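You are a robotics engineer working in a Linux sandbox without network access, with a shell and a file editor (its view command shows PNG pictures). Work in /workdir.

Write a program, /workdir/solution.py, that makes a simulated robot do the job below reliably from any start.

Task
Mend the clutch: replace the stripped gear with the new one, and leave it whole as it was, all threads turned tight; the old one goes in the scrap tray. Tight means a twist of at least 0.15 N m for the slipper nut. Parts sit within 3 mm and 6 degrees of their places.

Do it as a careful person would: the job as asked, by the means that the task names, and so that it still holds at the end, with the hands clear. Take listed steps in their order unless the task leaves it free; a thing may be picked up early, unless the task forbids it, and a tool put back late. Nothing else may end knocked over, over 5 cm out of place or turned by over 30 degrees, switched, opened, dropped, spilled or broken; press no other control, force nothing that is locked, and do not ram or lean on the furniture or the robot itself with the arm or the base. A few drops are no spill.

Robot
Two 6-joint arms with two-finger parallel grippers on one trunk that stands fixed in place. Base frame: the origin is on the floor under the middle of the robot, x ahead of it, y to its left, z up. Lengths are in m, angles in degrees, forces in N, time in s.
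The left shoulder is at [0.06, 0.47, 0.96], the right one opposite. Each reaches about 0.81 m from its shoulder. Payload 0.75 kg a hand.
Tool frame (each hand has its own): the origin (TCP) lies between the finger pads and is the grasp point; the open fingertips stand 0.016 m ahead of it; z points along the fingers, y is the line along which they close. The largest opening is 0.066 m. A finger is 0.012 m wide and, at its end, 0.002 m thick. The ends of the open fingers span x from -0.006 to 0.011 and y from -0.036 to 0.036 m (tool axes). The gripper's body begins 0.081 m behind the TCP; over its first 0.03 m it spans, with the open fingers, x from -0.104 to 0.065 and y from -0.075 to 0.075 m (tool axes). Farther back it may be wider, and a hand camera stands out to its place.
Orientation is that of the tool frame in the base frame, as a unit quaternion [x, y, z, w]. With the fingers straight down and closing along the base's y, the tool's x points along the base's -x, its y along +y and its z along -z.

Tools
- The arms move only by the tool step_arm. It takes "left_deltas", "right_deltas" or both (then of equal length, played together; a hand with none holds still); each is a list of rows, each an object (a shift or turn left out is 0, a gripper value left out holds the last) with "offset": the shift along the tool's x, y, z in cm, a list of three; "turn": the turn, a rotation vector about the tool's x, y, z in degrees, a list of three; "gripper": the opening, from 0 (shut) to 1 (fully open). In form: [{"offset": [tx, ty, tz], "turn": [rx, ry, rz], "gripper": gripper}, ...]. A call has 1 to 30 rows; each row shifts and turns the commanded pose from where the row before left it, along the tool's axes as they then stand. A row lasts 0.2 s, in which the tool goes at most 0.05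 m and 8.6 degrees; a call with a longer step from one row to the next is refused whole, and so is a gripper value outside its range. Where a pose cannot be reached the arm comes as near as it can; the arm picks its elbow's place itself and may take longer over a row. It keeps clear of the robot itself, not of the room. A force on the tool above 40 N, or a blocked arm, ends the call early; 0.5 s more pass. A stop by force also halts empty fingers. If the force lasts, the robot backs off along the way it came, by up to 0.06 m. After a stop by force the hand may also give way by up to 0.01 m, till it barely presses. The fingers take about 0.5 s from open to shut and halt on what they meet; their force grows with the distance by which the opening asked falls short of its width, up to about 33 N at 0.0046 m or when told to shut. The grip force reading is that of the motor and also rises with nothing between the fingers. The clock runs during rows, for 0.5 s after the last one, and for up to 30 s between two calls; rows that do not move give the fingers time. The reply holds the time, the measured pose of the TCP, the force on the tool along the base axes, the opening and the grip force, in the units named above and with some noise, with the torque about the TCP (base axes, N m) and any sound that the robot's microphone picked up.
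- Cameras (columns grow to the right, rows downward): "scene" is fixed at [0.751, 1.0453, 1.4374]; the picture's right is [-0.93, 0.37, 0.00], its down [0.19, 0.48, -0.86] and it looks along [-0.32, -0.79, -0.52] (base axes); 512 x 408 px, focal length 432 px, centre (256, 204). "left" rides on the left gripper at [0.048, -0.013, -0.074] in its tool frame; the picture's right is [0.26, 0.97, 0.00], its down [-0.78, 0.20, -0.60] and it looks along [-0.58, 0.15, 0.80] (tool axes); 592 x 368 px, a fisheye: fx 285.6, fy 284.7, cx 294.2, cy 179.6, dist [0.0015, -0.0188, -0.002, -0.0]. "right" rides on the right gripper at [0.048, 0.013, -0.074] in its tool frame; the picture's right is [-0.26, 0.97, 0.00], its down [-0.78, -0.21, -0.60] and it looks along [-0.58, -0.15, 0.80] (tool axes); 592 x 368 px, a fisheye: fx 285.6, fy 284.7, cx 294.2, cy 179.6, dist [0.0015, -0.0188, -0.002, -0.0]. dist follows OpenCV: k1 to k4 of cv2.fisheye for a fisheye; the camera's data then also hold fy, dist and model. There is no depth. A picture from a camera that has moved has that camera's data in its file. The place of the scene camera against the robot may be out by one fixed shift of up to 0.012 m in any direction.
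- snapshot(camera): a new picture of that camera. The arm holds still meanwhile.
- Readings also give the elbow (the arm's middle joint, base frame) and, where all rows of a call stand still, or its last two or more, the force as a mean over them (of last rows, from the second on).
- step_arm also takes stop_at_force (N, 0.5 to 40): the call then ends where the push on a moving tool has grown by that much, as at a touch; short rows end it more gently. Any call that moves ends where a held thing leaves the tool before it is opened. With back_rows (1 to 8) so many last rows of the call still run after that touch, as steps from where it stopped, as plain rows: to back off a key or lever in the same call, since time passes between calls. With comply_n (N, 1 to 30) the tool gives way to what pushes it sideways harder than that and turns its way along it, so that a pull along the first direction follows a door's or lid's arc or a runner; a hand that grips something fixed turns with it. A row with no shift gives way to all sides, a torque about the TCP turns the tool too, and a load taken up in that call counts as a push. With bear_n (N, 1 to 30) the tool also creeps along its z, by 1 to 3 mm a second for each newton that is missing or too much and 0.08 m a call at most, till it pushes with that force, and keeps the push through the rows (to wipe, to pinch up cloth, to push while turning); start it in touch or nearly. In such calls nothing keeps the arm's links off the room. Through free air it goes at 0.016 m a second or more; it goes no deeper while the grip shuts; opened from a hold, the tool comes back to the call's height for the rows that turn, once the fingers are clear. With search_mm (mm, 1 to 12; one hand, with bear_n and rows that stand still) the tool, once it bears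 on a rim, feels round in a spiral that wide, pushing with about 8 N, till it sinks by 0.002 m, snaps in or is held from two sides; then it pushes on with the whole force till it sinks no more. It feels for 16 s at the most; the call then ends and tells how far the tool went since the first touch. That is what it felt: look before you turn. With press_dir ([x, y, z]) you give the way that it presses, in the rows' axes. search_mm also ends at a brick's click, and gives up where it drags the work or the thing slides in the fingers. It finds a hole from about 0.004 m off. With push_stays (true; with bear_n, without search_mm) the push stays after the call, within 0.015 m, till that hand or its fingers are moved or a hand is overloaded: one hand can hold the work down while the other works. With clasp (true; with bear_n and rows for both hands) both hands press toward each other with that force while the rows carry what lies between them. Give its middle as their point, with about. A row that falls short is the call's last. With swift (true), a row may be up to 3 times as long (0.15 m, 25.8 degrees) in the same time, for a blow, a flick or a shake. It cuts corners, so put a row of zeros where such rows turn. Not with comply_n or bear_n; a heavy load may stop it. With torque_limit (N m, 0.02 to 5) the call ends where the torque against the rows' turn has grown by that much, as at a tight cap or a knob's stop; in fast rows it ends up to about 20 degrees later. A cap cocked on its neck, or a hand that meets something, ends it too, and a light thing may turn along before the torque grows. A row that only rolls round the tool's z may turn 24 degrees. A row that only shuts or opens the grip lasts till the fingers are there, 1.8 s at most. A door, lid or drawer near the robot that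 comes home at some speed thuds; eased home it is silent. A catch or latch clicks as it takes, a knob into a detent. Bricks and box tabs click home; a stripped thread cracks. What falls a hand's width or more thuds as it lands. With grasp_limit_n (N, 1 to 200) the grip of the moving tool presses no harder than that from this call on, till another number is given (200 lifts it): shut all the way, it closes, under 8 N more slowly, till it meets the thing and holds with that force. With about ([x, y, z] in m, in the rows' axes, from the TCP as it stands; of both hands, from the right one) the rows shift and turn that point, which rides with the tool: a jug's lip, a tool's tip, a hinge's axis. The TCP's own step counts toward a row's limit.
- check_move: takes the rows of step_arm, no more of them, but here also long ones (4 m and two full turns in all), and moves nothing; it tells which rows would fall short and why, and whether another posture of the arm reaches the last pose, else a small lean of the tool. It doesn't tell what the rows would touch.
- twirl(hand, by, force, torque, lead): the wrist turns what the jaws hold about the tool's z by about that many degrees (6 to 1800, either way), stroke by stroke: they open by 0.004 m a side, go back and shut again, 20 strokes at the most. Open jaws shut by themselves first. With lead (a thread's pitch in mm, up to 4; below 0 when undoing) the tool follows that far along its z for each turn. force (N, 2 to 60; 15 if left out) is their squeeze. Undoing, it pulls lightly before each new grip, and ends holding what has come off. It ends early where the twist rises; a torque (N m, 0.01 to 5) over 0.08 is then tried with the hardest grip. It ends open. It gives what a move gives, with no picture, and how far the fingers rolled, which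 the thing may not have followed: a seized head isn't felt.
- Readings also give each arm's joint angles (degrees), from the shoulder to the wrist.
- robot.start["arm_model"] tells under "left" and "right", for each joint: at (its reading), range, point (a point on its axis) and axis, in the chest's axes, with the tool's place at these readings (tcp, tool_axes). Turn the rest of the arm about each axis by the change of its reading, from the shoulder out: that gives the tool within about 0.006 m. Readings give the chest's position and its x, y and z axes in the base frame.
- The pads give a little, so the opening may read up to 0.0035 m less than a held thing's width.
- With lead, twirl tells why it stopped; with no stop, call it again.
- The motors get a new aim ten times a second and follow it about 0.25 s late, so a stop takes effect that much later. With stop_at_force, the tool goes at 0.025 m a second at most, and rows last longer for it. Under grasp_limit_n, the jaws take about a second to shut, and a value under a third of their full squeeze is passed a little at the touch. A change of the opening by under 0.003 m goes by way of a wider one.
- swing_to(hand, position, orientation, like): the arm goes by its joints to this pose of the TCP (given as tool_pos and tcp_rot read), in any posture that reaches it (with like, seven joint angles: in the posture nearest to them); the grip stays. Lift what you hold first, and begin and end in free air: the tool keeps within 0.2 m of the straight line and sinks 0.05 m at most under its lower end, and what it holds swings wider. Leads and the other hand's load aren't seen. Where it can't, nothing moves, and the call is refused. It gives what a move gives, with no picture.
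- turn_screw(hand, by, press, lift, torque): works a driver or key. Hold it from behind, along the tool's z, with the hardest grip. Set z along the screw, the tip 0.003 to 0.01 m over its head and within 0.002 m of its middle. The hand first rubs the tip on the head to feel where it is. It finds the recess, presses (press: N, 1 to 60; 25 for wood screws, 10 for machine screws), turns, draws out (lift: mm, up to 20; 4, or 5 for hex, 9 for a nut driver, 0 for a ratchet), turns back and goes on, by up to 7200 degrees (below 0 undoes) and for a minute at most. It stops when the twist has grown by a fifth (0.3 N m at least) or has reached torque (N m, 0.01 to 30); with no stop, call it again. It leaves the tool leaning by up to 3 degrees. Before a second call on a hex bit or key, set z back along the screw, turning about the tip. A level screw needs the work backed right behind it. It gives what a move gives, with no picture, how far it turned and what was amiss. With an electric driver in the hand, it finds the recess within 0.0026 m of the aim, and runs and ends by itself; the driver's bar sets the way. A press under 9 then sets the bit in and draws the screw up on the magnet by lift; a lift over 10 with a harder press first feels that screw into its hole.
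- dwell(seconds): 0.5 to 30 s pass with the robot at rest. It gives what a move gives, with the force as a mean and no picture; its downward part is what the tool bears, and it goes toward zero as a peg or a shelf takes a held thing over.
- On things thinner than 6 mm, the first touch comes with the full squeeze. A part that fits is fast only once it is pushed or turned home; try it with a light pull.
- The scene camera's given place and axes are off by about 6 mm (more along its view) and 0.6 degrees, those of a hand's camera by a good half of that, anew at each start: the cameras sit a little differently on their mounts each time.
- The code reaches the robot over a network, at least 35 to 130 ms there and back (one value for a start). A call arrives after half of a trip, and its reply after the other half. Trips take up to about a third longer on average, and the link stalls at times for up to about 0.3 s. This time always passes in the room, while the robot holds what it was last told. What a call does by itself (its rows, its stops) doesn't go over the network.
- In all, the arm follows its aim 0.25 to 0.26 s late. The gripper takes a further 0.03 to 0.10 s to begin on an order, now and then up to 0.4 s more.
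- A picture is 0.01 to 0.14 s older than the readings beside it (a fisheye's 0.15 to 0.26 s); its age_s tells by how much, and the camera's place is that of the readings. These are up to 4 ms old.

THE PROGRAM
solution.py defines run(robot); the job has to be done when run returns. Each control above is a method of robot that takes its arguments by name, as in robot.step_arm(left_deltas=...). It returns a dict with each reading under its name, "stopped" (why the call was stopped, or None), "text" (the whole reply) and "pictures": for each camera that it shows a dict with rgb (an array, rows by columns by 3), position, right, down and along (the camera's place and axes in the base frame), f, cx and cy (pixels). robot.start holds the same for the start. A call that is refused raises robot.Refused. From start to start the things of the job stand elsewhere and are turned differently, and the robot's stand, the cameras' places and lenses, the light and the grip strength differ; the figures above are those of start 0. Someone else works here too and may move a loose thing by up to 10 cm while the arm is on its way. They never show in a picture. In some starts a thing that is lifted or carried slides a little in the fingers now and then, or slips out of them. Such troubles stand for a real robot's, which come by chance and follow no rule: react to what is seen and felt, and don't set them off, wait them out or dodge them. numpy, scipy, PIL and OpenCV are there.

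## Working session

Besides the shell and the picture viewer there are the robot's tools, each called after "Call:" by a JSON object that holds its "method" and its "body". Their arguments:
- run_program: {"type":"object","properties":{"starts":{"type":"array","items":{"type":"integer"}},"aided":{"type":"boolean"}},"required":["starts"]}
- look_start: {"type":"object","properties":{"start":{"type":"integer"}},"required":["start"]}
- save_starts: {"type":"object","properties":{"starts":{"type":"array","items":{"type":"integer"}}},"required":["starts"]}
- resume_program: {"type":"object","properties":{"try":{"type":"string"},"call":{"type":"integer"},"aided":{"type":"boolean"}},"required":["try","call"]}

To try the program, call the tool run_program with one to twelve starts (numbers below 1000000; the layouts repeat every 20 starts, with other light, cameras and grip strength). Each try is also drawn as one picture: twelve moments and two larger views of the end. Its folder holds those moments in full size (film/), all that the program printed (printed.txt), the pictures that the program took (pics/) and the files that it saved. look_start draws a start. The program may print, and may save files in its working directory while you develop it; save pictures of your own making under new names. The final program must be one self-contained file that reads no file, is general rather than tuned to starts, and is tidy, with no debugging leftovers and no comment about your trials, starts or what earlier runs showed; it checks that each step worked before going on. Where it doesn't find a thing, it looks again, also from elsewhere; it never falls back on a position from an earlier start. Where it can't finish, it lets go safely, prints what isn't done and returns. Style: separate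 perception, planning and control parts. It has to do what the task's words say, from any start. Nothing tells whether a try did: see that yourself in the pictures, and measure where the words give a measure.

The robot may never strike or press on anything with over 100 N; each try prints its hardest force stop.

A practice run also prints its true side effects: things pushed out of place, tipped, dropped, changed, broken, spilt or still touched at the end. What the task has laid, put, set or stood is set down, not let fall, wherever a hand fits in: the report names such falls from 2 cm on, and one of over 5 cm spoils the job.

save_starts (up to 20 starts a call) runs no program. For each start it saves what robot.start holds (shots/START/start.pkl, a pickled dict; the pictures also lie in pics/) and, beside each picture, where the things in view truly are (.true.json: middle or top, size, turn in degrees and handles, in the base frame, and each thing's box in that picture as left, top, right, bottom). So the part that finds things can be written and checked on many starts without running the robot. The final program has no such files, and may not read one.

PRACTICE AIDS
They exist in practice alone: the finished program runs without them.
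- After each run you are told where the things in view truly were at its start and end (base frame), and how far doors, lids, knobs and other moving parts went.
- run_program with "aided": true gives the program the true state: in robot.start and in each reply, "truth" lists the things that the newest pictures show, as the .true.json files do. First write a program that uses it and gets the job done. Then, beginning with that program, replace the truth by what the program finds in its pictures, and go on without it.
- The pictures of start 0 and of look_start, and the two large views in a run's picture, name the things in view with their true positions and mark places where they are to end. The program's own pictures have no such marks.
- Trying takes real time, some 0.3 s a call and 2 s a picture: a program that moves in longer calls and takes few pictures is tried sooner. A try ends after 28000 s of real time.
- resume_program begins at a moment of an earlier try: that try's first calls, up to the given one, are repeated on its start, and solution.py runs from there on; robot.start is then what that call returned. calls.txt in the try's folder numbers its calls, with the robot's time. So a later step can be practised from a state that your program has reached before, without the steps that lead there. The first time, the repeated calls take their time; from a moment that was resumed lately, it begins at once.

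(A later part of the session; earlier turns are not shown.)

```bash
cd /workdir && cat src/d_planning.py
```

```text
# ======================================================================
# Planning
# ======================================================================

SHAFT, BENCH, TRAY = "on the shaft", "on the bench", "in the scrap tray"
HOVER = 35.0            # height over a grasp from which the hand takes its last look
TRAVEL_HEIGHT = 155.0   # tool height at which what it holds clears the shaft
LOOKOUT_HEIGHT = 300.0  # tool height at which the hand clears all that stands on the bench
LEANS = (0, 10, 20, 30, 40)
RIGHTING_LEAN = 45      # a toppled part is taken leaning back, and set down leaning forward by this much
WORK_RADIUS = 240.0     # how far from the shaft parts are set down
SECOND_LEG = 50.0       # cost of setting a part down on its way, as against the hand's room in mm
SECOND_ARM = 25.0
FAILED_SPOT = 500.0

Hold = namedtuple("Hold", "linkage lean")
Hold.__doc__ = "Which arm carries a part, and how far its hand leans."
Leg = namedtuple("Leg", "hold place")
Leg.__doc__ = "A hold, and the place where it sets the part down (None: on the shaft)."


def jaw_opening(part):
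    return min(part.width + 12, WIDEST)


def is_toppled(stance):
    return tilt(stance) > 10


def grasp_pose(part, place, yaw, lean=0.0):
    """Tool pose for a part that stands at a place."""
    height = part.grip_height + 4 * np.sin(np.radians(abs(lean)))
    return shift(*place) @ shift(z=height) @ downward(yaw, lean) @ shift(*-FINGERTIP)


def viewpoint(linkage, target, distance, spin=0.0, lean=0.0, slant=0.0):
    """A tool pose from which the camera has the target in front of the fingers."""
    sight = linkage.mount[:3, 3] + distance * unit(linkage.mount[:3, 2] + (0, 0, 0.5))
    for lean in range(int(lean), 41, 5):
        tool = (shift(*target) @ downward(bearing(linkage.outward(target)), lean)
                @ turn(x=slant) @ turn(z=-spin) @ shift(*-sight))
        tool[2, 3] = max(tool[2, 3], TRAVEL_HEIGHT)
        if linkage.stretch(tool) < 0.97:
            break
    return linkage.drawn_in(tool)


def resting_pose(linkage):
    """High up before the arm's own shoulder, clear of the work."""
    shoulder = -linkage.outward(np.zeros(2))
    yaw = -30 * np.sign(shoulder[1])
    return shift(*shoulder, LOOKOUT_HEIGHT + 20) @ turn(z=yaw) @ shift(x=230) @ downward()


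def signed_distance(region, speck):
    """Distance in cells to a region's border, positive inside; holes up to `speck` cells are ignored."""
    region = cv2.morphologyEx(np.uint8(region), cv2.MORPH_CLOSE,
                              cv2.getStructuringElement(cv2.MORPH_ELLIPSE, (speck, speck)))
    return cv2.distanceTransform(region, cv2.DIST_L2, 5) - cv2.distanceTransform(1 - region, cv2.DIST_L2, 5)


def lack(wanted, values):
    return np.maximum(wanted - values, 0)


class Bench:
    """What is known to lie where, and the choices that follow from it."""

    CELL, HALF = 5.0, 500.0

    def __init__(self, gearbox, worker, helper):
        self.gearbox, self.tray = gearbox, None
        self.stack = [OLD_GEAR, *CLAMPING_PARTS]
        self.loose = {}         # the stance of each part that is off the shaft
        self.mistaken = []      # parts and places that a closer look did not bear out
        self.tried = []         # spots at which the held part could not be set down
        self.worker = worker
        self.holds = [Hold(linkage, lean) for linkage in (worker, helper) for lean in LEANS]
        self.upright_hold = self.holds[0]
        self.cells = grid(self.HALF, self.CELL) + (*gearbox[:2, 3], 0)
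        self.votes = np.zeros(self.cells.shape[:2])
        self.room = self.headroom = np.zeros(self.votes.shape, np.float32)

    def shaft(self, height=0.0):
        return carry(self.gearbox, (0, 0, height))

    def shaft_yaw(self):
        """The upright hand's yaw at the shaft: its fingers close across the line to the pinion."""
        yaw = heading(self.gearbox) - 10
        spin = wrapped(yaw - bearing(self.worker.outward(self.shaft())))
        return yaw if abs(spin) < 120 else yaw + 180

    def above_shaft(self, height):
        """Tool pose with the fingertips at a height over the shaft's tip."""
        return shift(*self.shaft(SHAFT_TOP + height)) @ downward(self.shaft_yaw()) @ shift(*-FINGERTIP)

    def in_tray(self, points, margin=0.0):
        if self.tray is None:
            return np.zeros(np.shape(points)[:-1], bool)
        return np.abs(carry(inverse(self.tray), points)[..., :2]).max(axis=-1) < TRAY_HALF + margin

    def on_base(self, points, margin=0.0):
        local = carry(inverse(self.gearbox), points)[..., :2]
        return np.all((local > BASE_CORNERS[0, :2] - margin) & (local < BASE_CORNERS[2, :2] + margin), axis=-1)

    def behind_edge(self, point):
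        """Whether bare wood has been seen nearer to the robot than a point."""
        return np.sum(self.cells[self.votes > 0, 0] < point[0]) > 40

    def floor(self, place):
        """Height of what a part at this place rests on."""
        point = np.array([*place[:2], 0])
        return TRAY_FLOOR if self.in_tray(point) else BASE_CORNERS[0, 2] if self.on_base(point) else 0.0

    def has(self, part, goal):
        """Whether a part is at its goal."""
        if part not in self.loose:
            return goal == SHAFT and part in self.stack
        stance = self.loose[part]
        return not is_toppled(stance) and goal == (TRAY if self.in_tray(stance[:3, 3], 8 - TRAY_HALF) else BENCH)

    def is_vacant(self, part, place, doubtful):
        """Whether a part can be at a place: in no other thing, and not where it was seen by mistake.

        A doubtful find counts on open ground only.
        """
        taken = [(carry(self.gearbox, disc[:3]), disc[3]) for disc in GEARBOX_DISCS]
        taken += [(stance[:3, 3], max(part.radius, other.radius))
                  for other, stance in self.loose.items() if other != part]
        taken += [(spot, part.radius + 5) for other, spot in self.mistaken if other == part]
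        in_rim = part.radius < 10 and self.in_tray(place, 3) and not self.in_tray(place, -7)
        return (not in_rim and self.on_map(self.headroom, place) > (25 if doubtful else -15)
                and all(length((place - middle)[:2]) > radius for middle, radius in taken))

    def rule_out(self, part):
        """Forget where a part seemed to lie, and do not seek it there again."""
        self.mistaken.append((part, self.loose.pop(part)[:3, 3]))

    def map_wood(self, view):
        """Add the bare wood that a view shows.

        `room` is the distance from all that is not bench.  `headroom` leaves the front edge out
        of account: it is the distance from the other things on the bench, which may be tall.
        """
        steep = length(self.cells[..., :2] - view.eye[:2, 3]) < 2 * view.eye[2, 3]
        seen = steep & view.sees(self.cells, discs=self.blinds())
        self.votes += seen * (view.at(view.likeness("wood") - 0.5 * view.likeness("black"), self.cells) - 0.3)
        for part, stance in self.loose.items():
            self.votes[length(self.cells - stance[:3, 3]) < part.radius + 10] = 0.2
        free = (self.votes > 0) | self.on_base(self.cells, 15) | self.in_tray(self.cells, 15)
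        front = np.percentile(self.cells[free][:, 0], 10)
        self.room = self.CELL * signed_distance(free, 7)
        self.headroom = self.CELL * signed_distance(free | (self.cells[..., 0] < front), 17)

    def on_map(self, chart, points):
        return View.pick(chart, (points[..., :2] - self.cells[0, 0, :2]) / self.CELL)

    def obstacles(self, but):
        """The things of the job as upright cylinders (x, y, top, radius)."""
        def placed(pose, points, radii):
            return np.column_stack([carry(pose, points), np.broadcast_to(radii, len(points))])

        found = [placed(self.gearbox, GEARBOX_DISCS[:, :3], GEARBOX_DISCS[:, 3]),
                 placed(self.gearbox, polygon_edges(BASE_CORNERS, 12)[0], 2.0),
                 placed(self.gearbox, [(0, 0, SHAFT_TOP)], RETAINER.radius)]
        if but not in self.stack:
            found.append(placed(self.gearbox, [(0, 0, PLATE.seat)], OLD_GEAR.radius))
        if self.tray is not None:
            found.append(placed(self.tray, polygon_edges(TRAY_CORNERS * (0.96, 0.96, 1), 10)[0], 2.0))
        found += [placed(shift(*stance[:3, 3]), [(0, 0, part.height)], part.radius)
                  for part, stance in self.loose.items() if part != but]
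        return np.vstack(found)

    def blinds(self):
        """Level discs that cover what the gearbox and its stack hide from a camera."""
        discs = [disc for part in self.stack for disc in part_discs(part, shift(z=part.seat), 2.0)]
        discs = np.array([*discs, *GEARBOX_DISCS])
        return np.column_stack([carry(self.gearbox, discs[:, :3]), discs[:, 3]])

    def lookout(self, linkage, target, spin=0.0):
        """The closest view of a target that keeps the hand off the other things on the bench."""
        tool = viewpoint(linkage, target, 260, spin)
        if self.on_map(self.headroom, tool[:3, 3]) > length(HAND_BODY[:, :2]).max():
            return tool
        return viewpoint(linkage, target, 1.4 * LOOKOUT_HEIGHT, spin)

    def grasps(self, part, places, hold, yaws=np.arange(-180, 180, 12)):
        """For each place, the cost of the roomiest grasp of a part there, and the hand's yaw."""
        obstacles, linkage = self.obstacles(part), hold.linkage
        finger = np.vstack([FINGER_OUTLINE, polygon_edges(FINGER_OUTLINE, 1, closed=False)[0], FINGER_ROOT])
        finger = finger + (0, jaw_opening(part) / 2, 0)
        hand = np.vstack([finger, finger * (1, -1, 1), HAND_BODY, WRIST])
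        costs = np.full((len(yaws), len(places)), np.inf)
        for row, yaw in zip(costs, yaws):
            tool = grasp_pose(part, np.zeros(3), yaw, hold.lean)
            spin = np.abs(wrapped(yaw - bearing(linkage.outward(places).T)))
            stretch = linkage.stretch(shift(z=HOVER) @ tool, places)
            able = (spin < (70 if hold.lean else 165)) | (hold.lean < 0) & (spin > 125) & (spin < 155)
            able &= (stretch < 0.97) & (stretch > min(0.02 * abs(hold.lean), 0.55))
            if not able.any():
                continue
            points = places[able, None] + carry(tool, hand)
            gaps = np.full(points.shape[:2], np.inf)
            for x, y, top, radius in obstacles:
                beside = np.hypot(points[..., 0] - x, points[..., 1] - y) - radius
                gaps = np.minimum(gaps, np.maximum(beside, points[..., 2] - top))
            gaps = (gaps - 0.05 * (FINGERTIP[2] - hand[:, 2])).min(axis=1)
            crowding = np.maximum(lack(20 + 0.25 * np.minimum(points[..., 2], 100), self.on_map(self.headroom, points)),
                                  4 * lack(8, self.on_map(self.room, points)) * (points[..., 2] < 45)).max(axis=1)
            cost = lack(8, gaps) ** 2 + crowding * (1 + crowding / 15) + 0.04 * spin[able] + hold.lean ** 2 / 60
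            row[able] = np.where(gaps > 1, cost, np.inf)
        return costs.min(axis=0), yaws[costs.argmin(axis=0)]

    def grasp(self, part, place, hold):
        """The roomiest tool pose for a part at a place."""
        (cost,), (yaw,) = self.grasps(part, place[None], hold)
        if np.isinf(cost):
            raise Mishap(f"the hand has no room round the {part.name}")
        return grasp_pose(part, place, yaw, hold.lean)

    def pick(self, part, goal):
        """How to take a loose part: the hold with which it is to be carried, the tool's pose and its own."""
        stance = self.loose[part]
        place = stance[:3, 3]
        if not is_toppled(stance):
            hold = self.next_leg(part, goal).hold
            tool = self.grasp(part, place, hold)
            return hold, tool, shift(*place) @ turn(z=heading(tool) + 180)
        tip, either_way = tilt(stance), len(part.discs) == 1
        yaws = bearing(stance[:, 2]) + np.arange(0, 360, 12 if tip > 170 else 180 if either_way or tip < 45 else 360)
        options = []
        for hold in self.holds + [Hold(linkage, -lean) for linkage, lean in self.holds if 0 < lean <= 30 and tip > 45]:
            (cost,), (yaw,) = self.grasps(part, place[None], hold, yaws)
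            options.append((cost + 2 * hold.lean + SECOND_LEG * (hold.linkage is not self.worker), yaw, hold))
        cost, yaw, hold = min(options, key=lambda option: option[0])
        if np.isinf(cost):
            raise Mishap(f"no hand has a way to take the toppled {part.name}")
        pose = part.pose(shift(*place) @ turn(z=yaw) @ turn(y=tip) if tip > 45 else stance)
        ahead = (carry(pose, (0, 0, part.discs[0][2] / 2)) - place)[2] * np.tan(np.radians(hold.lean))
        tool = shift(*(0.7 * ahead * turn(z=yaw)[:3, 0])) @ grasp_pose(part, place, yaw, hold.lean)
        return Hold(hold.linkage, RIGHTING_LEAN if tip > 45 else hold.lean), tool, pose

    def leeway(self, part, spots):
        """How much room a part has at each spot, beyond what it and the fingers need."""
        obstacles = self.obstacles(part)
        gaps = (length(spots[..., None, :2] - obstacles[:, :2]) - obstacles[:, 3]).min(axis=-1)
        leeway = np.minimum(gaps, self.on_map(self.room, spots) - 5) - part.radius - 12
        return np.where(self.in_tray(spots) | self.on_base(spots), -np.inf, leeway)

    def next_leg(self, part, goal, held_by=None):
        """The first leg of the cheapest way to take a part to its goal."""
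        def costs_at(places):
            return np.array([self.grasps(part, places, hold)[0] for hold in holds])

        def only(one):
            return np.array([[0 if hold == one else np.inf] for hold in holds])

        holds = self.holds + [held_by] * (held_by is not None)
        helping = np.array([[hold.linkage is not self.worker] for hold in holds])
        if held_by:
            taking = only(held_by)
        elif part in self.stack:
            taking = only(self.upright_hold) if goal == BENCH else np.where(
                helping, np.inf, costs_at(self.shaft(part.seat)[None]))
        else:
            taking = costs_at(self.loose[part][None, :3, 3]) + SECOND_ARM * helping
        place = carry(self.tray, (0, 0, TRAY_FLOOR)) if goal == TRAY else None
        putting = costs_at(place[None]) + SECOND_ARM * helping if goal == TRAY else only(self.upright_hold)
        direct = taking + putting + (np.inf if goal == BENCH else 0)
        if direct.min() < taking.min() + putting.min() + SECOND_LEG:
            return Leg(holds[direct.argmin()], place)

        spots = self.cells[::3, ::3][self.room[::3, ::3] > 0]
        spots = spots[(self.leeway(part, spots) > 5) & (length(spots - self.shaft()) < WORK_RADIUS)]
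        stopping = costs_at(spots)
        onward = (stopping + putting).min(axis=0)
        last_shoulder = length(holds[putting.argmin()].linkage.outward(spots))
        onward = np.where(np.isinf(onward), putting.min() + 3 * SECOND_LEG + 0.5 * last_shoulder, onward)
        bother = (0.5 * lack(20, self.leeway(part, spots)) + 0.1 * lack(80, self.on_map(self.room, spots))
                  + 0.03 * length(spots - self.shaft()))
        for tried in self.tried:
            bother += FAILED_SPOT * (length(spots - tried) < 40)
        if goal == BENCH:
            bother += 0.1 * lack(250, length(spots - self.tray[:3, 3]))
        total = taking + stopping + onward + bother + SECOND_LEG
        if np.isinf(min(total.min(initial=np.inf), direct.min())):
            raise Mishap(f"no hand has a way to put the {part.name} {goal}")
        if direct.min() <= total.min(initial=np.inf):
            return Leg(holds[direct.argmin()], place)
        hold, spot = np.unravel_index(total.argmin(), total.shape)
        return Leg(holds[hold], spots[spot])
```

```bash
cd /workdir && cat src/f_task.py
```

```text
# ======================================================================
# The job
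# ======================================================================

STROKE = 316.0          # the turn of the wrist between two grips on the nut
MOST_STROKES = 16
SPARE_STROKES = 2       # so many strokes end beyond the thread before the nut is lifted
THREAD_PITCH = 1.0
THREAD_LENGTH = 5.8     # how far the nut rises till it is free
TIGHT = 0.25            # N m beyond the wrist's own friction; the job asks for 0.15
TRIES = 4
LOOKOUTS = ((360, 59, 30), (420, 66, 30), (280, 40, 20), (440, 45, 30))     # reach, swing, yaw
CALIBRATION_VIEWS = (   # distance, spin, lean, slant
    (220, 0, 10, 0), (200, -50, 0, 12), (190, -110, 0, 0), (200, 0, -12, 0),
    (200, 60, 0, -12), (190, 130, 0, 0), (230, 90, 15, 0), (230, -80, 15, 0), (190, 30, 0, 0))


def resting_height(part):
    """Where a part's underside comes to rest when it is merely slid on the shaft."""
    return part.seat + THREAD_LENGTH * (part == NUT)


class Mechanic:
    """Takes the clutch apart and rebuilds it, checking each step by sight or touch."""

    def __init__(self, robot):
        self.arms = {side: Arm(robot, side) for side in ("left", "right")}
        self.arm = self.worker = self.arms["left"]
        self.lookouts = cycle(LOOKOUTS)
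        self.bench = None
        self.strays = set()     # parts that went missing, and may lie any way up
        self.hold = None        # how the held part was taken
        self.in_hand = None     # its pose in the tool frame

    # ---------------------------------------------------------- getting one's bearings

    def spot_gearbox(self):
        """Look over the bench with either hand till the gearbox shows."""
        for reach, swing, yaw in islice(self.lookouts, len(LOOKOUTS)):
            for arm in self.arms.values():
                shoulder = -arm.linkage.outward(np.zeros(2))
                inward = -np.sign(shoulder[1])
                self.take_turn(arm)
                arm.travel(shift(*shoulder, LOOKOUT_HEIGHT) @ turn(z=inward * swing) @ shift(x=reach)
                           @ downward(inward * (yaw - swing)), WIDEST)
                gearbox = find_gearbox(arm.view(), [OLD_GEAR, *CLAMPING_PARTS], UNCALIBRATED_SPREAD)
                if gearbox is not None:
                    return gearbox
        raise Mishap("the gearbox is nowhere to be seen")

    def take_turn(self, arm):
        """Send the other arm to rest, so that this one has the bench to itself."""
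        for other in self.arms.values():
            if other is not arm:
                other.rest()
        self.arm = arm

    def calibrate(self, arm, gearbox, stack):
        """View the gearbox from several sides, and correct the arm so that it stands at the given pose."""
        boxes, fingers, target = [], [], carry(gearbox, (10, 0, 45))
        for count, (distance, *angles) in enumerate(CALIBRATION_VIEWS):
            arm.travel(viewpoint(arm.linkage, target, distance, *angles), WIDEST)
            view = arm.view()
            fingers += [fit for fit in [fit_fingers(view)] if fit.support > 0.8]
            found = find_gearbox(view, stack, UNCALIBRATED_SPREAD, like=gearbox)
            if found is not None:
                fit = fit_gearbox(view, found, 3 * np.array(UNCALIBRATED_SPREAD), stack, reaches=(3,))
                if fit.support > SURE:
                    boxes.append(fit)
                    target = carry(fit.pose, (10, 0, 45))
            if len(boxes) >= 6 and fingers or count > 0 and not boxes:
                break
        while len(boxes) >= 3 and fingers:
            offsets, mount, seen, disagreement = calibrate(arm.linkage, boxes, fingers)
            if disagreement.max() < 10:
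                gearbox = levelled(seen) if arm is self.worker else gearbox
                arm.linkage.correct(offsets, mount, gearbox @ inverse(seen), colour_gains(boxes))
                for fit in boxes:
                    fit.view.develop()
                return gearbox, [fit.view for fit in boxes]
            boxes.pop(disagreement.argmax())
        raise Mishap(f"the {arm.side} camera's views of the gearbox do not agree")

    def survey(self):
        for arm in self.arms.values():
            arm.rise(LOOKOUT_HEIGHT)
        gearbox = self.spot_gearbox()
        self.worker, helper = sorted(self.arms.values(), key=lambda arm: length(arm.linkage.outward(gearbox[:, 3])))
        self.take_turn(self.worker)
        gearbox, views = self.calibrate(self.worker, gearbox, [OLD_GEAR, *CLAMPING_PARTS])
        bench = self.bench = Bench(gearbox, self.worker.linkage, helper.linkage)
        for view in views:
            self.take_stock(view)
        self.search(lambda view: bench.tray is not None, bench.shaft(), "the scrap tray", least=3)
        self.locate(NEW_GEAR, bench.loose.get(NEW_GEAR, gearbox)[:3, 3])

    def use(self, linkage):
        """Give the work to an arm, calibrating it first if need be."""
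        arm = self.arms[linkage.side]
        self.take_turn(arm)
        if not linkage.calibrated:
            self.calibrate(arm, self.bench.gearbox, self.bench.stack)
        return arm

    # ---------------------------------------------------------- keeping track

    def look(self):
        """Take a view; a held part is measured in it, and then left out of it."""
        view, part = self.arm.view(), self.arm.held
        if part:
            fit = fit_held(view, part, self.in_hand)
            view.held = fit
            view.hide(carry(fit.pose, part.rims(2.0)))
        return view

    def take_stock(self, view):
        """Bring the places of the tray and of the loose parts up to date."""
        bench = self.bench
        tray = find_tray(view)
        if tray is not None and bench.behind_edge(tray[:3, 3]):
            bench.tray = tray
        for part in (OLD_GEAR, NEW_GEAR, *CLAMPING_PARTS):
            if part in bench.loose:
                self.sight(view, part, bench.loose[part], 12)
            elif part not in bench.stack and part != self.arm.held:
                self.sight(view, part, view.eye, 280)
        bench.map_wood(view)

    def sight(self, view, part, near, radius):
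        """Look for a loose part within a radius of a pose; returns its fit if it is seen."""
        bench, stray = self.bench, part in self.strays
        for fit in find_part(view, part, near[:2, 3], radius, bench.floor, bench.blinds(), stray):
            stance = part.stance(fit.pose)
            if bench.is_vacant(part, stance[:3, 3], doubtful=stray and fit.support < CERTAIN):
                bench.loose[part] = stance
                return fit
        return None

    def search(self, found, around, name, least=1):
        """Look at a place, then all round it, till a view shows what is sought."""
        arm = self.arm
        outward = bearing(arm.linkage.outward(around))
        ring = [(0, 0), (150, -30), (130, 110), (150, 40), (250, -30), (120, -110), (120, 180), (250, 10)]
        for count, (radius, angle) in enumerate(ring, 1):
            target = carry(shift(*around[:2]) @ turn(z=outward + angle), (radius, 0, 0))
            arm.travel(self.bench.lookout(arm.linkage, target, np.clip(angle, -50, 50)), None if arm.held else WIDEST)
            view = self.look()
            self.take_stock(view)
            if count >= least and found(view):
                return
        self.bench.mistaken.clear()
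        raise Mishap(f"{name} is nowhere to be seen")

    def confirm(self, part):
        """Look at a loose part from where the hand is; True if it is about where it was."""
        bench = self.bench
        if not self.sight(self.look(), part, bench.loose[part], 25):
            bench.rule_out(part)
        return part in bench.loose

    def verify(self, part):
        """Look at a find from other sides; True if the views agree on it."""
        bench, fits = self.bench, []
        for spin in (25, -55, 80):
            last = bench.loose[part]
            self.arm.travel(bench.lookout(self.arm.linkage, last[:3, 3], spin))
            fit = self.sight(self.look(), part, last, 25)
            if fit and length((bench.loose[part] - last)[:3, 3]) < 10:
                if fit.support >= CERTAIN or part not in self.strays:
                    return True
                fits.append(fit)
        if len(fits) >= 2:
            bench.loose[part] = part.stance(best_of(fits).pose)
        else:
            bench.rule_out(part)
        return part in bench.loose

    def locate(self, part, around):
        """Search for a loose part round a point."""
        self.search(lambda _: part in self.bench.loose and self.verify(part), around, f"the {part.name}")

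    def recover(self, part):
        """Find a part that has left its place or the hand: on the shaft, or round about the hand."""
        may_be_on_shaft = part in self.strays or length((self.arm.tool[:3, 3] - self.bench.shaft())[:2]) < 30
        if not (may_be_on_shaft and self.check_on_shaft(part, WIDEST)):
            self.strays.add(part)
            self.locate(part, self.arm.tool[:3, 3])

    def track_gearbox(self, view):
        """Measure the gearbox anew; True if it still stands about where it stood."""
        bench = self.bench
        stack = [part for part in bench.stack if part != NUT]
        hiding = part_discs(NUT, shift(z=NUT.seat + 3), 3.0) if NUT in bench.stack else ()
        fit = fit_gearbox(view, levelled(bench.gearbox), TRACKING_SPREAD, stack, hiding)
        if fit.support > SURE:
            bench.gearbox = fit.pose
        return fit.support > SURE

    def refind_gearbox(self):
        def found(view):
            gearbox = find_gearbox(view, bench.stack, STANDING_SPREAD, like=bench.gearbox)
            if gearbox is not None:
                bench.gearbox = gearbox
            return gearbox is not None

        bench = self.bench
        self.search(found, bench.shaft(), "the gearbox")

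    def over_shaft(self, opening=None):
        """Bring the working hand over the shaft, measure the gearbox and return the view."""
        arm = self.use(self.worker.linkage)
        for back, height in ((10, 16), (25, 25), (0, 40)):
            arm.travel(self.bench.above_shaft(height) @ shift(x=back), opening)
            view = self.look()
            if self.track_gearbox(view):
                return view
            self.refind_gearbox()
        raise Mishap("the gearbox cannot be measured from above")

    def sight_on_shaft(self, view, part):
        """Note whether a part tops the stack; returns how far above its seat it seems to be."""
        bench, seat = self.bench, self.bench.shaft(part.seat)
        fit = fit_on_shaft(view, part, seat)
        bench.stack = [other for other in bench.stack if other != part]
        if fit.support > SURE:
            bench.stack.append(part)
        return fit.pose[2, 3] - seat[2]

    def check_on_shaft(self, part, opening=None):
        """Look down on the shaft; True if the part is on it."""
        self.sight_on_shaft(self.over_shaft(opening), part)
        return part in self.bench.stack

    # ---------------------------------------------------------- taking and putting

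    def seize(self, part, hold, tool, pose):
        """Close on a part that has a pose, and note how it lies in the hand."""
        arm = self.arm
        arm.settle(tool, 0.6, min(0.3 * part.discs[0][2], 1.2))
        arm.grip(part)
        self.hold, self.in_hand = hold, inverse(arm.tool) @ pose
        self.in_hand[1, 3] = 0

    def take_from_shaft(self, part, goal):
        bench = self.bench
        if part == NUT:
            self.unscrew()
        if not self.check_on_shaft(part, jaw_opening(part)):
            raise Mishap(f"the {part.name} is not seen on the shaft")
        arm, hold, place = self.arm, bench.next_leg(part, goal).hold, bench.shaft(resting_height(part))
        tool = bench.grasp(part, place, hold) if hold.lean else grasp_pose(part, place, bench.shaft_yaw())
        clear = shift(z=SHAFT_TOP + 12 - place[2]) @ tool
        arm.move(clear)
        arm.move(shift(z=part.discs[0][2]) @ tool, 8.0)
        self.seize(part, hold, tool, shift(*place) @ turn(z=heading(tool) + 180))
        if not arm.lift(clear):
            arm.feel(tool, beyond=0.0)
            raise Mishap(f"the {part.name} does not slide off the shaft")
        bench.stack.remove(part)

    def take_from_bench(self, part, goal):
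        """Pick up a loose part, with a last look from close by."""
        bench = self.bench
        for _ in range(TRIES):
            hold, planned, _ = bench.pick(part, goal)
            arm = self.use(hold.linkage)
            arm.travel(shift(z=HOVER) @ planned, jaw_opening(part))
            if is_toppled(bench.loose[part]):   # seen edge-on, it may not show; its last place then stands
                self.sight(self.look(), part, bench.loose[part], 25)
            elif not self.confirm(part):
                self.locate(part, planned[:3, 3])
                continue
            again, tool, pose = bench.pick(part, goal)
            if again.linkage is arm.linkage and length((tool - planned)[:3, 3]) < 8:
                break
        else:
            raise Mishap(f"the {part.name} is not found in one place twice")
        if length(arm.error(tool)[3:]) > 5:
            arm.travel(shift(z=HOVER) @ tool)
        arm.move(shift(z=carry(pose, part.rims())[:, 2].max() - bench.loose[part][2, 3] + 2) @ tool, 8.0)
        arm.settle(shift(z=4) @ tool, 1.0)
        level = arm.feel(shift(z=-part.grip_height) @ tool)
        if abs(level) > 5:
            raise Mishap(f"the fingers touched {level:.0f} mm from the height of the bench")
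        self.seize(part, again, shift(z=level) @ tool, shift(z=level) @ pose)
        del bench.loose[part]
        arm.glide(shift(z=HOVER) @ tool, 8.0)

    def set_down(self, part, goal):
        """Set the held part down on the bench or in the tray, after a look at the spot."""
        arm, bench = self.arm, self.bench
        for _ in range(TRIES):
            tray, spot = bench.tray, bench.next_leg(part, goal, self.hold).place
            for_tray, tool = bench.in_tray(spot), bench.grasp(part, spot, self.hold)
            bench.tried.append(spot)
            arm.travel(arm.linkage.drawn_in(shift(z=TRAVEL_HEIGHT - tool[2, 3]) @ tool))
            view = self.look()
            self.take_stock(view)
            for other in [] if for_tray else list(bench.loose):
                self.sight(view, other, shift(*spot), other.radius + part.radius + 12)
            if for_tray and bench.tray is tray:
                self.search(lambda view, before=tray: bench.tray is not before, spot, "the scrap tray")
            moved = for_tray * (bench.tray[:2, 3] - spot[:2])
            if length(moved) < 8 if for_tray else bench.leeway(part, spot) > 0:
                break
        else:
            raise Mishap(f"no spot stays free for the {part.name}")
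        spot = spot + (*moved, 0)
        tool = shift(*(spot - part.stance(tool @ self.in_hand)[:3, 3])) @ tool
        arm.travel(shift(z=HOVER) @ tool)
        arm.move(shift(z=8) @ tool, 6.0)
        arm.settle(shift(z=6) @ tool, 1.0)
        if part.lining and tilt(tool @ self.in_hand) > 70:
            arm.swivel(tool)
        elif abs(level := arm.feel(tool, beyond=14.0, aside=1.2)) > 10:
            raise Mishap(f"the {part.name} touched down {level:.0f} mm from the height expected")
        arm.open(min(jaw_opening(part), part.width + 9))
        bench.loose[part] = shift(*spot)
        bench.mistaken, bench.tried = [], []
        arm.move(shift(z=HOVER) @ tool, 8.0, pause=2)
        if self.hold.lean == RIGHTING_LEAN:
            arm.travel(bench.lookout(arm.linkage, spot), WIDEST)
        if not self.confirm(part):
            raise Mishap(f"the {part.name} is not seen where it was set down")
        if not is_toppled(bench.loose[part]):
            self.strays.discard(part)

    def put_on_shaft(self, part):
        """Slide the held part down the shaft till it rests on its seat."""
        arm, bench = self.arm, self.bench
        for _ in range(2):
            view = self.over_shaft()
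            if view.held.support < 0.55 or tilt(view.held.pose) > 5:
                raise Mishap(f"the {part.name} does not lie in the fingers as it was taken")
            tip = shift(*bench.shaft(SHAFT_TOP)) @ turn(z=heading(view.held.pose)) @ inverse(view.held.pose) @ view.tool
            arm.move(shift(z=5) @ tip, 6.0)
            arm.settle(shift(z=3) @ tip, 0.6)
            entered = arm.feel(shift(z=-4) @ tip, beyond=2.0, step=1.0, aside=0.6) < 2
            if entered and arm.feel(shift(z=resting_height(part) - SHAFT_TOP) @ tip) < 3:
                break
            arm.lift(shift(z=14) @ tip)
        else:
            raise Mishap(f"the {part.name} stops above its seat")
        arm.open(jaw_opening(part))
        arm.move(shift(z=10) @ tip, 8.0)
        if not self.check_on_shaft(part):
            raise Mishap(f"the {part.name} is not seen on its seat")

    def bring(self, part, goal, all_the_way=True):
        """Take a part to its goal, or to where one hold can finish the way, by way of the bench if need be."""
        bench = self.bench
        if part not in bench.stack and part not in bench.loose:
            self.recover(part)
        elif part in bench.loose and is_toppled(bench.loose[part]):
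            self.locate(part, bench.loose.pop(part)[:3, 3])
        for _ in range(2 * TRIES):
            if bench.has(part, goal) or not all_the_way and bench.next_leg(part, goal).place is None:
                return
            if part in bench.stack:
                self.take_from_shaft(part, goal)
            else:
                self.take_from_bench(part, goal)
            if goal == SHAFT and self.hold == bench.upright_hold:
                self.put_on_shaft(part)
            else:
                self.set_down(part, goal)
        raise Mishap(f"the {part.name} does not get {goal}")

    # ---------------------------------------------------------- the nut

    def wind_up(self, sense):
        """Turn the open hand back for a stroke (sense 1 tightens); returns the nut's height over its seat."""
        arm = self.arm
        arm.open(jaw_opening(NUT))
        spin = wrapped(heading(arm.tool) + 180 - bearing(arm.linkage.outward(self.bench.shaft())))
        arm.roll(spin - sense * STROKE / 2)
        arm.wait(1)
        view = self.look()
        if not self.track_gearbox(view):
            raise Mishap("the gearbox is not seen where it stood")
        height = self.sight_on_shaft(view, NUT)
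        if NUT not in self.bench.stack:
            raise Mishap(f"the {NUT.name} is not seen on the shaft")
        return height

    def grip_nut(self, height, force):
        """Grip the nut with the wrist's axis on the shaft's."""
        arm = self.arm
        place = self.bench.shaft(NUT.seat + np.clip(height, 0, THREAD_LENGTH) + 1.5 + FINGERTIP[2])
        tool = shift(*place) @ downward(heading(arm.tool) + 180)
        if arm.tool[2, 3] > tool[2, 3] + NUT.height:
            arm.move(shift(z=NUT.height + 2) @ tool, 8.0)
        arm.settle(tool)
        arm.grip(NUT, force)

    def unscrew(self):
        """Turn the nut to the end of its thread, by the turns made as well as by sight, and well beyond."""
        self.over_shaft(jaw_opening(NUT))
        risen, spare = 0.0, SPARE_STROKES
        for _ in range(MOST_STROKES):
            height = self.wind_up(-1)
            if spare == 0:
                return
            risen = min(risen, height)
            self.grip_nut(height, FIRM if risen < 1.5 else GENTLE)
            self.arm.roll(-STROKE, -THREAD_PITCH)
            risen += STROKE / 360 * THREAD_PITCH
            spare -= risen > THREAD_LENGTH
        raise Mishap("the nut does not rise off its thread")

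    def turn_home(self, idle):
        """Make a stroke in small steps, at most till the nut is tight; returns the twist with which it resists."""
        arm, twists, left = self.arm, [0.0, 0.0], STROKE
        while left > 0 and np.mean(twists[-3:]) < TIGHT:
            step = min(12 if twists[-1] < 0.06 else 3, left)
            arm.roll(step, step / 360 * THREAD_PITCH)
            left -= step
            twists.append(arm.torque - idle)
        return np.mean(twists[-3:])

    def tighten(self):
        self.bring(NUT, SHAFT)
        self.over_shaft(jaw_opening(NUT))
        arm = self.arm
        idle = arm.idle_torque()
        for _ in range(MOST_STROKES):
            height = self.wind_up(1)
            self.grip_nut(height, FIRM if height < 2 else GENTLE)
            if height >= 2:
                arm.roll(STROKE, 2 * THREAD_PITCH)
            elif (resistance := self.turn_home(idle)) >= TIGHT:
                arm.open(jaw_opening(NUT))
                print(f"The nut is tight: it resists with {resistance:.2f} N m.")
                return
        raise Mishap("the nut does not come tight on its seat")

    # ---------------------------------------------------------- the whole

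    def empty_hand(self):
        """Let go of what a failed step has left in the hand, without dropping it."""
        arm, part = self.arm, self.arm.held
        if part:
            arm.wait()
            if part in self.bench.stack or arm.has_lost():
                arm.open(jaw_opening(part))
            else:
                self.set_down(part, BENCH)

    def steps(self):
        yield "find the gearbox, the new gear and the scrap tray", self.survey
        yield "lay the new gear ready", partial(self.bring, NEW_GEAR, SHAFT, all_the_way=False)
        moves = [(part, BENCH) for part in reversed(CLAMPING_PARTS)]
        moves += [(OLD_GEAR, TRAY)] + [(part, SHAFT) for part in (NEW_GEAR, *CLAMPING_PARTS)]
        for part, goal in moves:
            yield f"put the {part.name} {goal}", partial(self.bring, part, goal)
        yield "tighten the slipper nut", self.tighten

    def attempt(self, step):
        """Carry out a step, anew after each mishap; True if it worked."""
        for _ in range(2 * TRIES):
            try:
                self.empty_hand()
                step()
                return True
            except Mishap as mishap:
                print(f"Setback: {mishap}.")
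        return False

    def stand_clear(self):
        """End with both hands empty and away from the work."""
        if not self.attempt(self.arm.rest) and self.arm.held:
            with suppress(Mishap):
                self.arm.let_go()
                self.arm.rest()

    def mend(self):
        steps = list(self.steps())
        while steps and self.attempt(steps[0][1]):
            steps.pop(0)
        self.stand_clear()
        print(f"Not done: {'; '.join(name for name, _ in steps)}." if steps else "The clutch is mended.")


def run(robot):
    Mechanic(robot).mend()
```

```bash
cd /workdir && cat src/b_model.py src/e_control.py; ls | head -80
```

```text
# ======================================================================
# What the things look like
# ======================================================================

USUAL_BENCH_HEIGHT = 850.0      # where the search begins; the true height is measured


@dataclass(frozen=True)
class Part:
    """A round part of the clutch; its frame lies in the middle of its underside."""
    name: str
    colour: str
    discs: tuple        # (radius, bottom, top) of each cylinder, from below
    bore: float         # radius
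    seat: float         # height of the underside when the clutch is whole
    teeth: float = 0.0  # how far teeth or knurls stand out of the mean radius
    topples: tuple = (90,)  # tilts at which it may come to rest after a fall
    lining: str = None  # the colour of its underside, where that must face down

    @property
    def radius(self):
        return self.discs[0][0]

    @property
    def height(self):
        return self.discs[-1][2]

    @property
    def width(self):
        return 2 * self.radius

    @property
    def grip_height(self):
        """Parts are held low, so that the shaft's tip steers them without tilting them."""
        return 0.3 * (self.discs[0][2] - 1.5)

    def rims(self, margin=0.0):
        return np.vstack([circle(radius + margin, z) for radius, *ends in self.discs for z in ends])

    def stance(self, pose):
        """The same attitude, but with the origin on the ground that the part would rest on, below its middle."""
        middle = carry(pose, (0, 0, self.discs[0][2] / 2))
        return shift(*middle[:2], carry(pose, self.rims())[:, 2].min()) @ attitude(pose)

    def pose(self, stance):
        return shift(*(stance - self.stance(stance))[:3, 3]) @ stance


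OLD_GEAR = Part("stripped gear", "tan", ((26.3, 0, 8),), 3.2, 61.0, 0.9, (17,))
NEW_GEAR = Part("new gear", "white", ((26.3, 0, 8),), 3.2, 61.0, 0.9, (17,))
PLATE = Part("pressure plate", "blue", ((17.6, 0, 3), (8.0, 3, 12)), 3.3, 69.0, 0.0, (25, 137), "brass")
SPRING = Part("spring", "red", ((7.0, 0, 14),), 4.5, 81.0)
RETAINER = Part("spring retainer", "black", ((8.6, 0, 8),), 4.0, 95.0)
NUT = Part("slipper nut", "brass", ((12.3, 0, 10),), 3.2, 103.0, 0.5)
CLAMPING_PARTS = (PLATE, SPRING, RETAINER, NUT)
COIL_PITCH = 2.55

TRAY_HALF, TRAY_RIM, TRAY_FLOOR = 50.0, 20.0, 4.0
TRAY_CORNERS = carry(turn(z=45), circle(TRAY_HALF * np.sqrt(2), TRAY_RIM, 4))

# Gearbox frame: origin on the bench under the shaft, x toward the pinion.
SHAFT_TOP, SHAFT_RADIUS = 113.0, 3.0
BASE_CORNERS = np.array([(-42, -62, 12), (62, -62, 12), (62, 62, 12), (-42, 62, 12)], float)
BASE_COLOUR = np.array([1.0, 0.9, 0.86])    # its shares of red, green and blue in the usual light
SCREWS = np.array([(-30, -50, 15.3), (50, -50, 15.3), (50, 50, 15.3), (-30, 50, 15.3),
                   (-14, 36, 49.3), (0, 36, 49.3), (35, -12.5, 52.2), (35, 12.5, 52.2)])
MOTOR_PLATE = (circle(17, 50) + (35, 0, 0))[np.arange(-7, 8)]
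HOUSING = np.vstack([line((-24, 28, z), (10, 28, z), 6) for z in (30, 46)])
GEARBOX_DISCS = np.array([      # x, y, z and radius of level discs that fill its bulk
    (0, 0, 47, 22), (18, 0, 49, 24), (32, 0, 49, 24), (44, -12, 49, 13), (44, 12, 49, 13), (35, 0, 30, 16),
    (35, 0, 69, 10), (35, 0, 61, 10), (-6, 22, 46, 24), (-6, 22, 28, 24), (0, 0, 28, 20), (0, 0, 61, 18)], float)

# Tool frame, with y counted outward from a finger's inner face.
WIDEST = 66.0
FINGERTIP = np.array([3.0, 0.0, 16.0])
FINGER_OUTLINE = np.array([(13.15, 13.3, -10), (7.95, 2.25, 15.8), (7.95, 0, 15.8),
                           (-1.75, 0, 16), (-14.65, 3.5, -20)])
FINGER_ROOT = np.array([(19, 27, -40), (24, 38, -62), (-27, 7, -55), (-34, 30, -75), (0, 30, -75)], float)
HAND_BODY = np.vstack([line((x, -half, z), (x, half, z), half // 8 + 1) for x, half, z in (
    (68, 30, -74), (50, 30, -70), (35, 75, -81), (0, 75, -81), (-35, 75, -81), (-75, 30, -100), (-115, 30, -100))])
WRIST = circle(50, -210, 8)


# ======================================================================
# Control
# ======================================================================

LOOSE, GENTLE, FIRM = 4, 25, 200    # limits of the grip force; FIRM is all that the hand has
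TOUCH, PRESS = 7, 18                # upward forces: one that friction seldom feigns, and one that it never does


class Arm:
    """Moves one soft-jointed arm to true poses in the bench frame."""

    def __init__(self, robot, side):
        self.robot, self.side = robot, side
        self.linkage = Linkage(robot.start, side)
        self.bias = np.zeros(6)                                 # how far each joint rests off its aim
        self.slack = np.array([0.3, 0.6, 0.5, 0.25, 0.2, 0.3])  # how far friction makes it trail
        self.held = None
        self.note(robot.start)
        self.command = self.linkage.chain(self.joints)[0]

    @property
    def tool(self):
        return self.linkage.tool(self.joints)

    def note(self, reply):
        self.joints = self.linkage.read(reply)
        self.opening = 1000 * reply[self.side + "_opening"]
        self.push = reply[self.side + "_ft_force"][2]
        self.torque = reply[self.side + "_wrist_torque"][2]

    def error(self, goal):
        """The shift and turn that the fingertips lack of a tool pose."""
        return self.linkage.gap(goal @ shift(*FINGERTIP), self.tool @ shift(*FINGERTIP))

    def has_lost(self):
        """Whether the fingers no longer stand at the width of the part that they took."""
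        return self.held is not None and abs(self.opening - self.held.width) > 3

    def play(self, steps, opening=None, **options):
        """Send tool-frame steps as rows; returns why the robot stopped, if it did."""
        rows = [{"offset": (step[:3] / 10).tolist(), "turn": step[3:].tolist()} for step in steps]
        if opening is not None:
            rows[0]["gripper"] = float(opening / WIDEST)
        stopped = None
        for first in range(0, len(rows), 30):
            try:
                reply = self.robot.step_arm(**{self.side + "_deltas": rows[first:first + 30]}, **options)
            except self.robot.Refused as refusal:
                raise Mishap(f"a move was refused: {refusal}") from refusal
            self.note(reply)
            stopped = reply["stopped"]
            if stopped:
                self.command = self.linkage.chain(self.joints)[0]
                break
            for step in steps[first:first + 30]:
                self.command = self.command @ twist(step)
        return stopped

    def glide(self, goal, pace=35.0, pause=0, extra=0.0, opening=None):
        """Go straight to a pose, aiming each joint beyond it by its friction."""
        target = self.linkage.joints_for(goal, self.joints)
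        travel = target - self.joints
        first = self.joints + self.bias
        last = target + self.bias + extra + np.clip(2 * travel, -self.slack, self.slack)
        start, end = self.command[:3, 3], self.linkage.chain(last)[0][:3, 3]
        askew = untwist(inverse(self.linkage.chain(first)[0]) @ self.command)[3:]
        count = int(length(end - start) / pace) + 1
        for _ in range(4):
            poses = [shift(*(start + share * (end - start)))
                     @ attitude(self.linkage.chain(first + share * (last - first))[0]) @ turn(*((1 - share) * askew))
                     for share in np.linspace(0, 1, count + 1)]
            steps = [untwist(inverse(a) @ b) for a, b in zip(poses, poses[1:])]
            turning = max(length(step[3:]) for step in steps)
            if turning < 8:
                break
            count = int(count * turning / 8) + 1
        stopped = self.play(steps + [np.zeros(6)] * pause, opening)
        if self.has_lost():
            raise Mishap(f"the {self.held.name} has left the fingers")
        if stopped:
            raise Mishap(f"the {self.side} arm stopped: {stopped}")
        return travel, target - self.joints

    def move(self, goal, pace=35.0, pause=0, opening=None):
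        """Glide through free air, and learn the joints' friction from where they stop."""
        travel, short = self.glide(goal, pace, pause, opening=opening)
        lesson = 0.2 * np.clip(short, -1, 1) * (np.abs(travel) > 1)
        self.bias = self.bias + lesson
        self.slack = np.clip(self.slack + 0.5 * lesson * np.sign(travel), 0.1, 1.2)

    def settle(self, goal, across=0.4, along=2.0):
        """Nudge the tool till it stands at a pose, within so much across and along the vertical."""
        extra = np.zeros(6)
        for attempt in range(20):
            gap = self.error(goal)
            if max(length(gap[:2]) / across, abs(gap[2]) / along, length(gap[3:]) / 2) < 1 + attempt / 12:
                return
            if self.push > PRESS:
                self.glide(shift(z=5) @ self.tool, 5.0)
                break
            extra = 0.9 * extra + 0.3 * self.glide(goal, 5.0, extra=extra)[1]
        raise Mishap(f"the {self.side} hand stays {length(gap[:3]):.1f} mm off its goal")

    def rise(self, height):
        """Go straight up to a tool height, and draw in where the arm is too short for that."""
        for level, pace in ((min(height, self.tool[2, 3] + HOVER), 10.0), (height, 35.0)):
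            if level > self.tool[2, 3] + 3:
                self.move(self.linkage.drawn_in(shift(z=level - self.tool[2, 3]) @ self.tool), pace)

    def travel(self, goal, opening=None):
        """Go to a pose; unless it is near at hand, rise first, cross over and come down on it."""
        gap = self.linkage.gap(goal, self.tool)
        if length(gap[:2]) > 15 or length(gap[3:]) > 20:
            height = max(TRAVEL_HEIGHT, goal[2, 3] - 25, self.tool[2, 3] - 25)
            self.rise(height)
            if goal[2, 3] < height - 3:
                self.move(self.linkage.drawn_in(shift(z=height - goal[2, 3]) @ goal), opening=opening)
        self.move(goal, 25.0, pause=2, opening=opening)

    def rest(self):
        pose = resting_pose(self.linkage)
        if length(self.tool[:3, 3] - pose[:3, 3]) > 50:
            self.travel(pose)

    def feel(self, goal, beyond=10.0, step=2.5, aside=np.inf):
        """Go down to a pose, and beyond, till something resists; returns how far short of it.

        The hand waits for its trailing joints whenever it strays more than `aside` from the line.
        """
        short, extra = self.tool[2, 3] - goal[2, 3], np.zeros(6)
        for aim in np.arange(short - step, -beyond - step, -step):
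            for _ in range(6):
                trail = self.glide(shift(z=aim) @ goal, 3.0, extra=extra)[1]
                if length(self.error(goal)[:2]) < aside or self.push > TOUCH:
                    break
                extra = 0.7 * extra + 0.2 * np.clip(trail, -0.5, 0.5)
            before, short = short, self.tool[2, 3] - goal[2, 3]
            lagging = short - aim > (4 if self.push > TOUCH else 8)
            if lagging and before - short < 0.3 * step or self.push > PRESS and short - aim > 2:
                self.glide(shift(z=short) @ goal, 5.0)
                break
        return short

    def lift(self, goal):
        """Go up to a pose in short steps; False if something holds the hand back."""
        for aim in np.arange(self.tool[2, 3] + 5, goal[2, 3] + 5, 5):
            before = self.tool[2, 3]
            self.glide(shift(z=aim - goal[2, 3]) @ goal, 3.0)
            if aim - self.tool[2, 3] > 12 and self.tool[2, 3] - before < 1.5:
                return False
        return True

    def roll(self, angle, sink=0.0):
        """Roll about the tool's z, clockwise as seen from above."""
        count = int(abs(angle) / 22) + 1
        self.play([np.array([0, 0, sink, 0, 0, angle]) / count] * count)

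    def idle_torque(self):
        """What the wrist's torque reads while the empty hand rolls clockwise."""
        readings = []
        for _ in range(8):
            self.roll(6)
            readings.append(self.torque)
        return np.median(readings)

    def wait(self, rows=3, opening=None, **options):
        self.play([np.zeros(6)] * rows, opening, **options)

    def open(self, opening):
        self.held = None
        self.wait(3, opening)

    def swivel(self, touch):
        """Sweep down and backward through a pose, so that a disc held on edge drags its rim and turns in the grip."""
        first, last = carry(turn(z=heading(touch)), [(-26, 0, 2), (24, 0, -14)])
        self.move(shift(*first) @ touch, 6.0)
        self.wait(3, 0.0, grasp_limit_n=LOOSE)
        self.glide(shift(*last) @ touch, 3.0)

    def let_go(self):
        """Lower the held part straight down till it touches something, and leave it there."""
        self.feel(shift(z=FINGERTIP[2] - self.tool[2, 3]) @ self.tool)
        self.open(jaw_opening(self.held))

    def grip(self, part, force=GENTLE):
        self.wait(4, 0.0, grasp_limit_n=force)
        if abs(self.opening - part.width) > 2.5:
            found = self.opening
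            self.open(max(jaw_opening(part), min(found + 8, WIDEST)))
            raise Mishap(f"the fingers closed to {found:.0f} mm, which is not the {part.name}'s width")
        self.held = part

    def view(self):
        picture = self.robot.snapshot(camera=self.side)["pictures"][self.side]
        return View(picture, self.linkage, self.joints, self.opening)
build.sh
dev
pics
runs
shots
solution.py
src
start0
trace.txt
```

```bash
cd /workdir && ls runs | tail -12; ls runs/040_start303 | head; grep -n -i -E "stop|Setback" runs/040_start303/printed.txt | head -20; sed -n 150,165p runs/040_start303/calls.txt | cut -c1-250; cat dev/x_topple.py
```

```text
037_start417
038_start417
039_start301
039_start303
039_start308
039_start312
039_start316
040_start301
040_start303
040_start308
040_start312
040_start316
calls.txt
film
film.png
log.pkl
pics
printed.txt
solution.py
trace.txt
1:159 topple: the left arm stopped: stopped in row 5 (left hand): the force on the tool passed its limit at 47 N (the readings are from after the stop); the commanded pose is now the measured one
150 222.0 s step_arm
151 222.8 s step_arm
152 223.9 s step_arm
153 225.3 s step_arm
154 227.5 s step_arm
155 227.5 s snapshot
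156 229.0 s step_arm
157 230.0 s step_arm
158 233.0 s step_arm
159 234.4 s step_arm
160 235.7 s step_arm
161 237.1 s step_arm
162 239.9 s step_arm
163 239.9 s snapshot
164 242.9 s step_arm
165 242.9 s snapshot
def _tilt(part):
    name = {'spring': 'slipper spring'}.get(part.name, part.name)
    return [t['tilt'] for t in _S['truth'] if t['name'] == name]
_pl = Arm.play
def _p2(a, *r, **k):
    if _S['n'] > 950: raise RuntimeError('call budget')
    return _pl(a, *r, **k)
Arm.play = _p2; _wrap(Arm, 'swivel', more=lambda a, g: '%s %s' % (a.linkage.gap(a.tool, g), a.push))
def _experiment(m):
    m.survey(); a = m.arm; b = m.bench
    def topple(part):
        for lean in (-30, -27) if part == PLATE else (-30, -25, -20):
            place = b.loose[part][:3, 3]
            try: tool = b.grasp(part, place, Hold(a.linkage, lean)); break
            except Mishap: pass
        else: return print('cannot topple', part.name)
        def pick(p, g):
            place = b.loose[p][:3, 3]; t = grasp_pose(p, place, heading(tool) + 180, lean)
            return Hold(a.linkage, RIGHTING_LEAN), t, shift(*place) @ turn(z=heading(t) + 180)
        b.pick = pick
        try: m.take_from_bench(part, BENCH)
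        finally: del b.pick
        m.strays.add(part); m.set_down(part, BENCH)
    for part in (NUT, RETAINER, SPRING, PLATE):
        if _S['n'] > 780 or not m.attempt(partial(m.bring, part, BENCH)): break
        try: topple(part)
        except Mishap as e: print('topple:', e)
        before = _tilt(part); b.loose.pop(part, None); b.mistaken.clear(); m.strays.discard(part); n = _S['n']
        ok = m.attempt(partial(m.bring, part, BENCH))
        print(part.name, before, ok, _tilt(part), _S['n'] - n)
    m.attempt(m.arm.rest)
```

```bash
cd /workdir && ls runs/040_start303/pics | sed -n 1,60p | tr '\n' ' '; python dev/pm.py 040_start303 2 1 155 163 165; cat dev/pm.py; ls runs/040_start303/film
```

```text
000_left.json 000_left.png 000_right.json 000_right.png 000_scene.json 000_scene.png 008_left.json 008_left.png 012_left.json 012_left.png 014_left.json 014_left.png 017_left.json 017_left.png 019_left.json 019_left.png 022_left.json 022_left.png 025_left.json 025_left.png 028_left.json 028_left.png 030_left.json 030_left.png 035_left.json 035_left.png 039_left.json 039_left.png 041_left.json 041_left.png 045_left.json 045_left.png 050_left.json 050_left.png 070_left.json 070_left.png 084_left.json 084_left.png 092_left.json 092_left.png 101_left.json 101_left.png 112_left.json 112_left.png 125_left.json 125_left.png 138_left.json 138_left.png 152_left.json 152_left.png 156_left.json 156_left.png 171_left.json 171_left.png 184_left.json 184_left.png 193_left.json 193_left.png 195_left.json 195_left.png """pm.py run cols scale call... : montage of a try's pictures"""
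import sys,glob,cv2
from lib import mont,label
run,cols,sc,*c=sys.argv[1:]
mont([label(cv2.imread(glob.glob(f'/workdir/runs/{run}/pics/{int(n):03d}_*.png')[0]),n) for n in c],'/tmp/m.png',int(cols),float(sc))
00_0s.png
01_47s.png
02_71s.png
03_108s.png
04_149s.png
05_211s.png
06_263s.png
07_363s.png
08_504s.png
09_655s.png
10_728s.png
11_821s.pngTraceback (most recent call last):
  File "/workdir/dev/pm.py", line 5, in <module>
    mont([label(cv2.imread(glob.glob(f'/workdir/runs/{run}/pics/{int(n):03d}_*.png')[0]),n) for n in c],'/tmp/m.png',int(cols),float(sc))
                           ~~~~~~~~~~~~~~~~~~~~~~~~~~~~~~~~~~~~~~~~~~~~~~~~~~~~~~~~~^^^
IndexError: list index out of range
```

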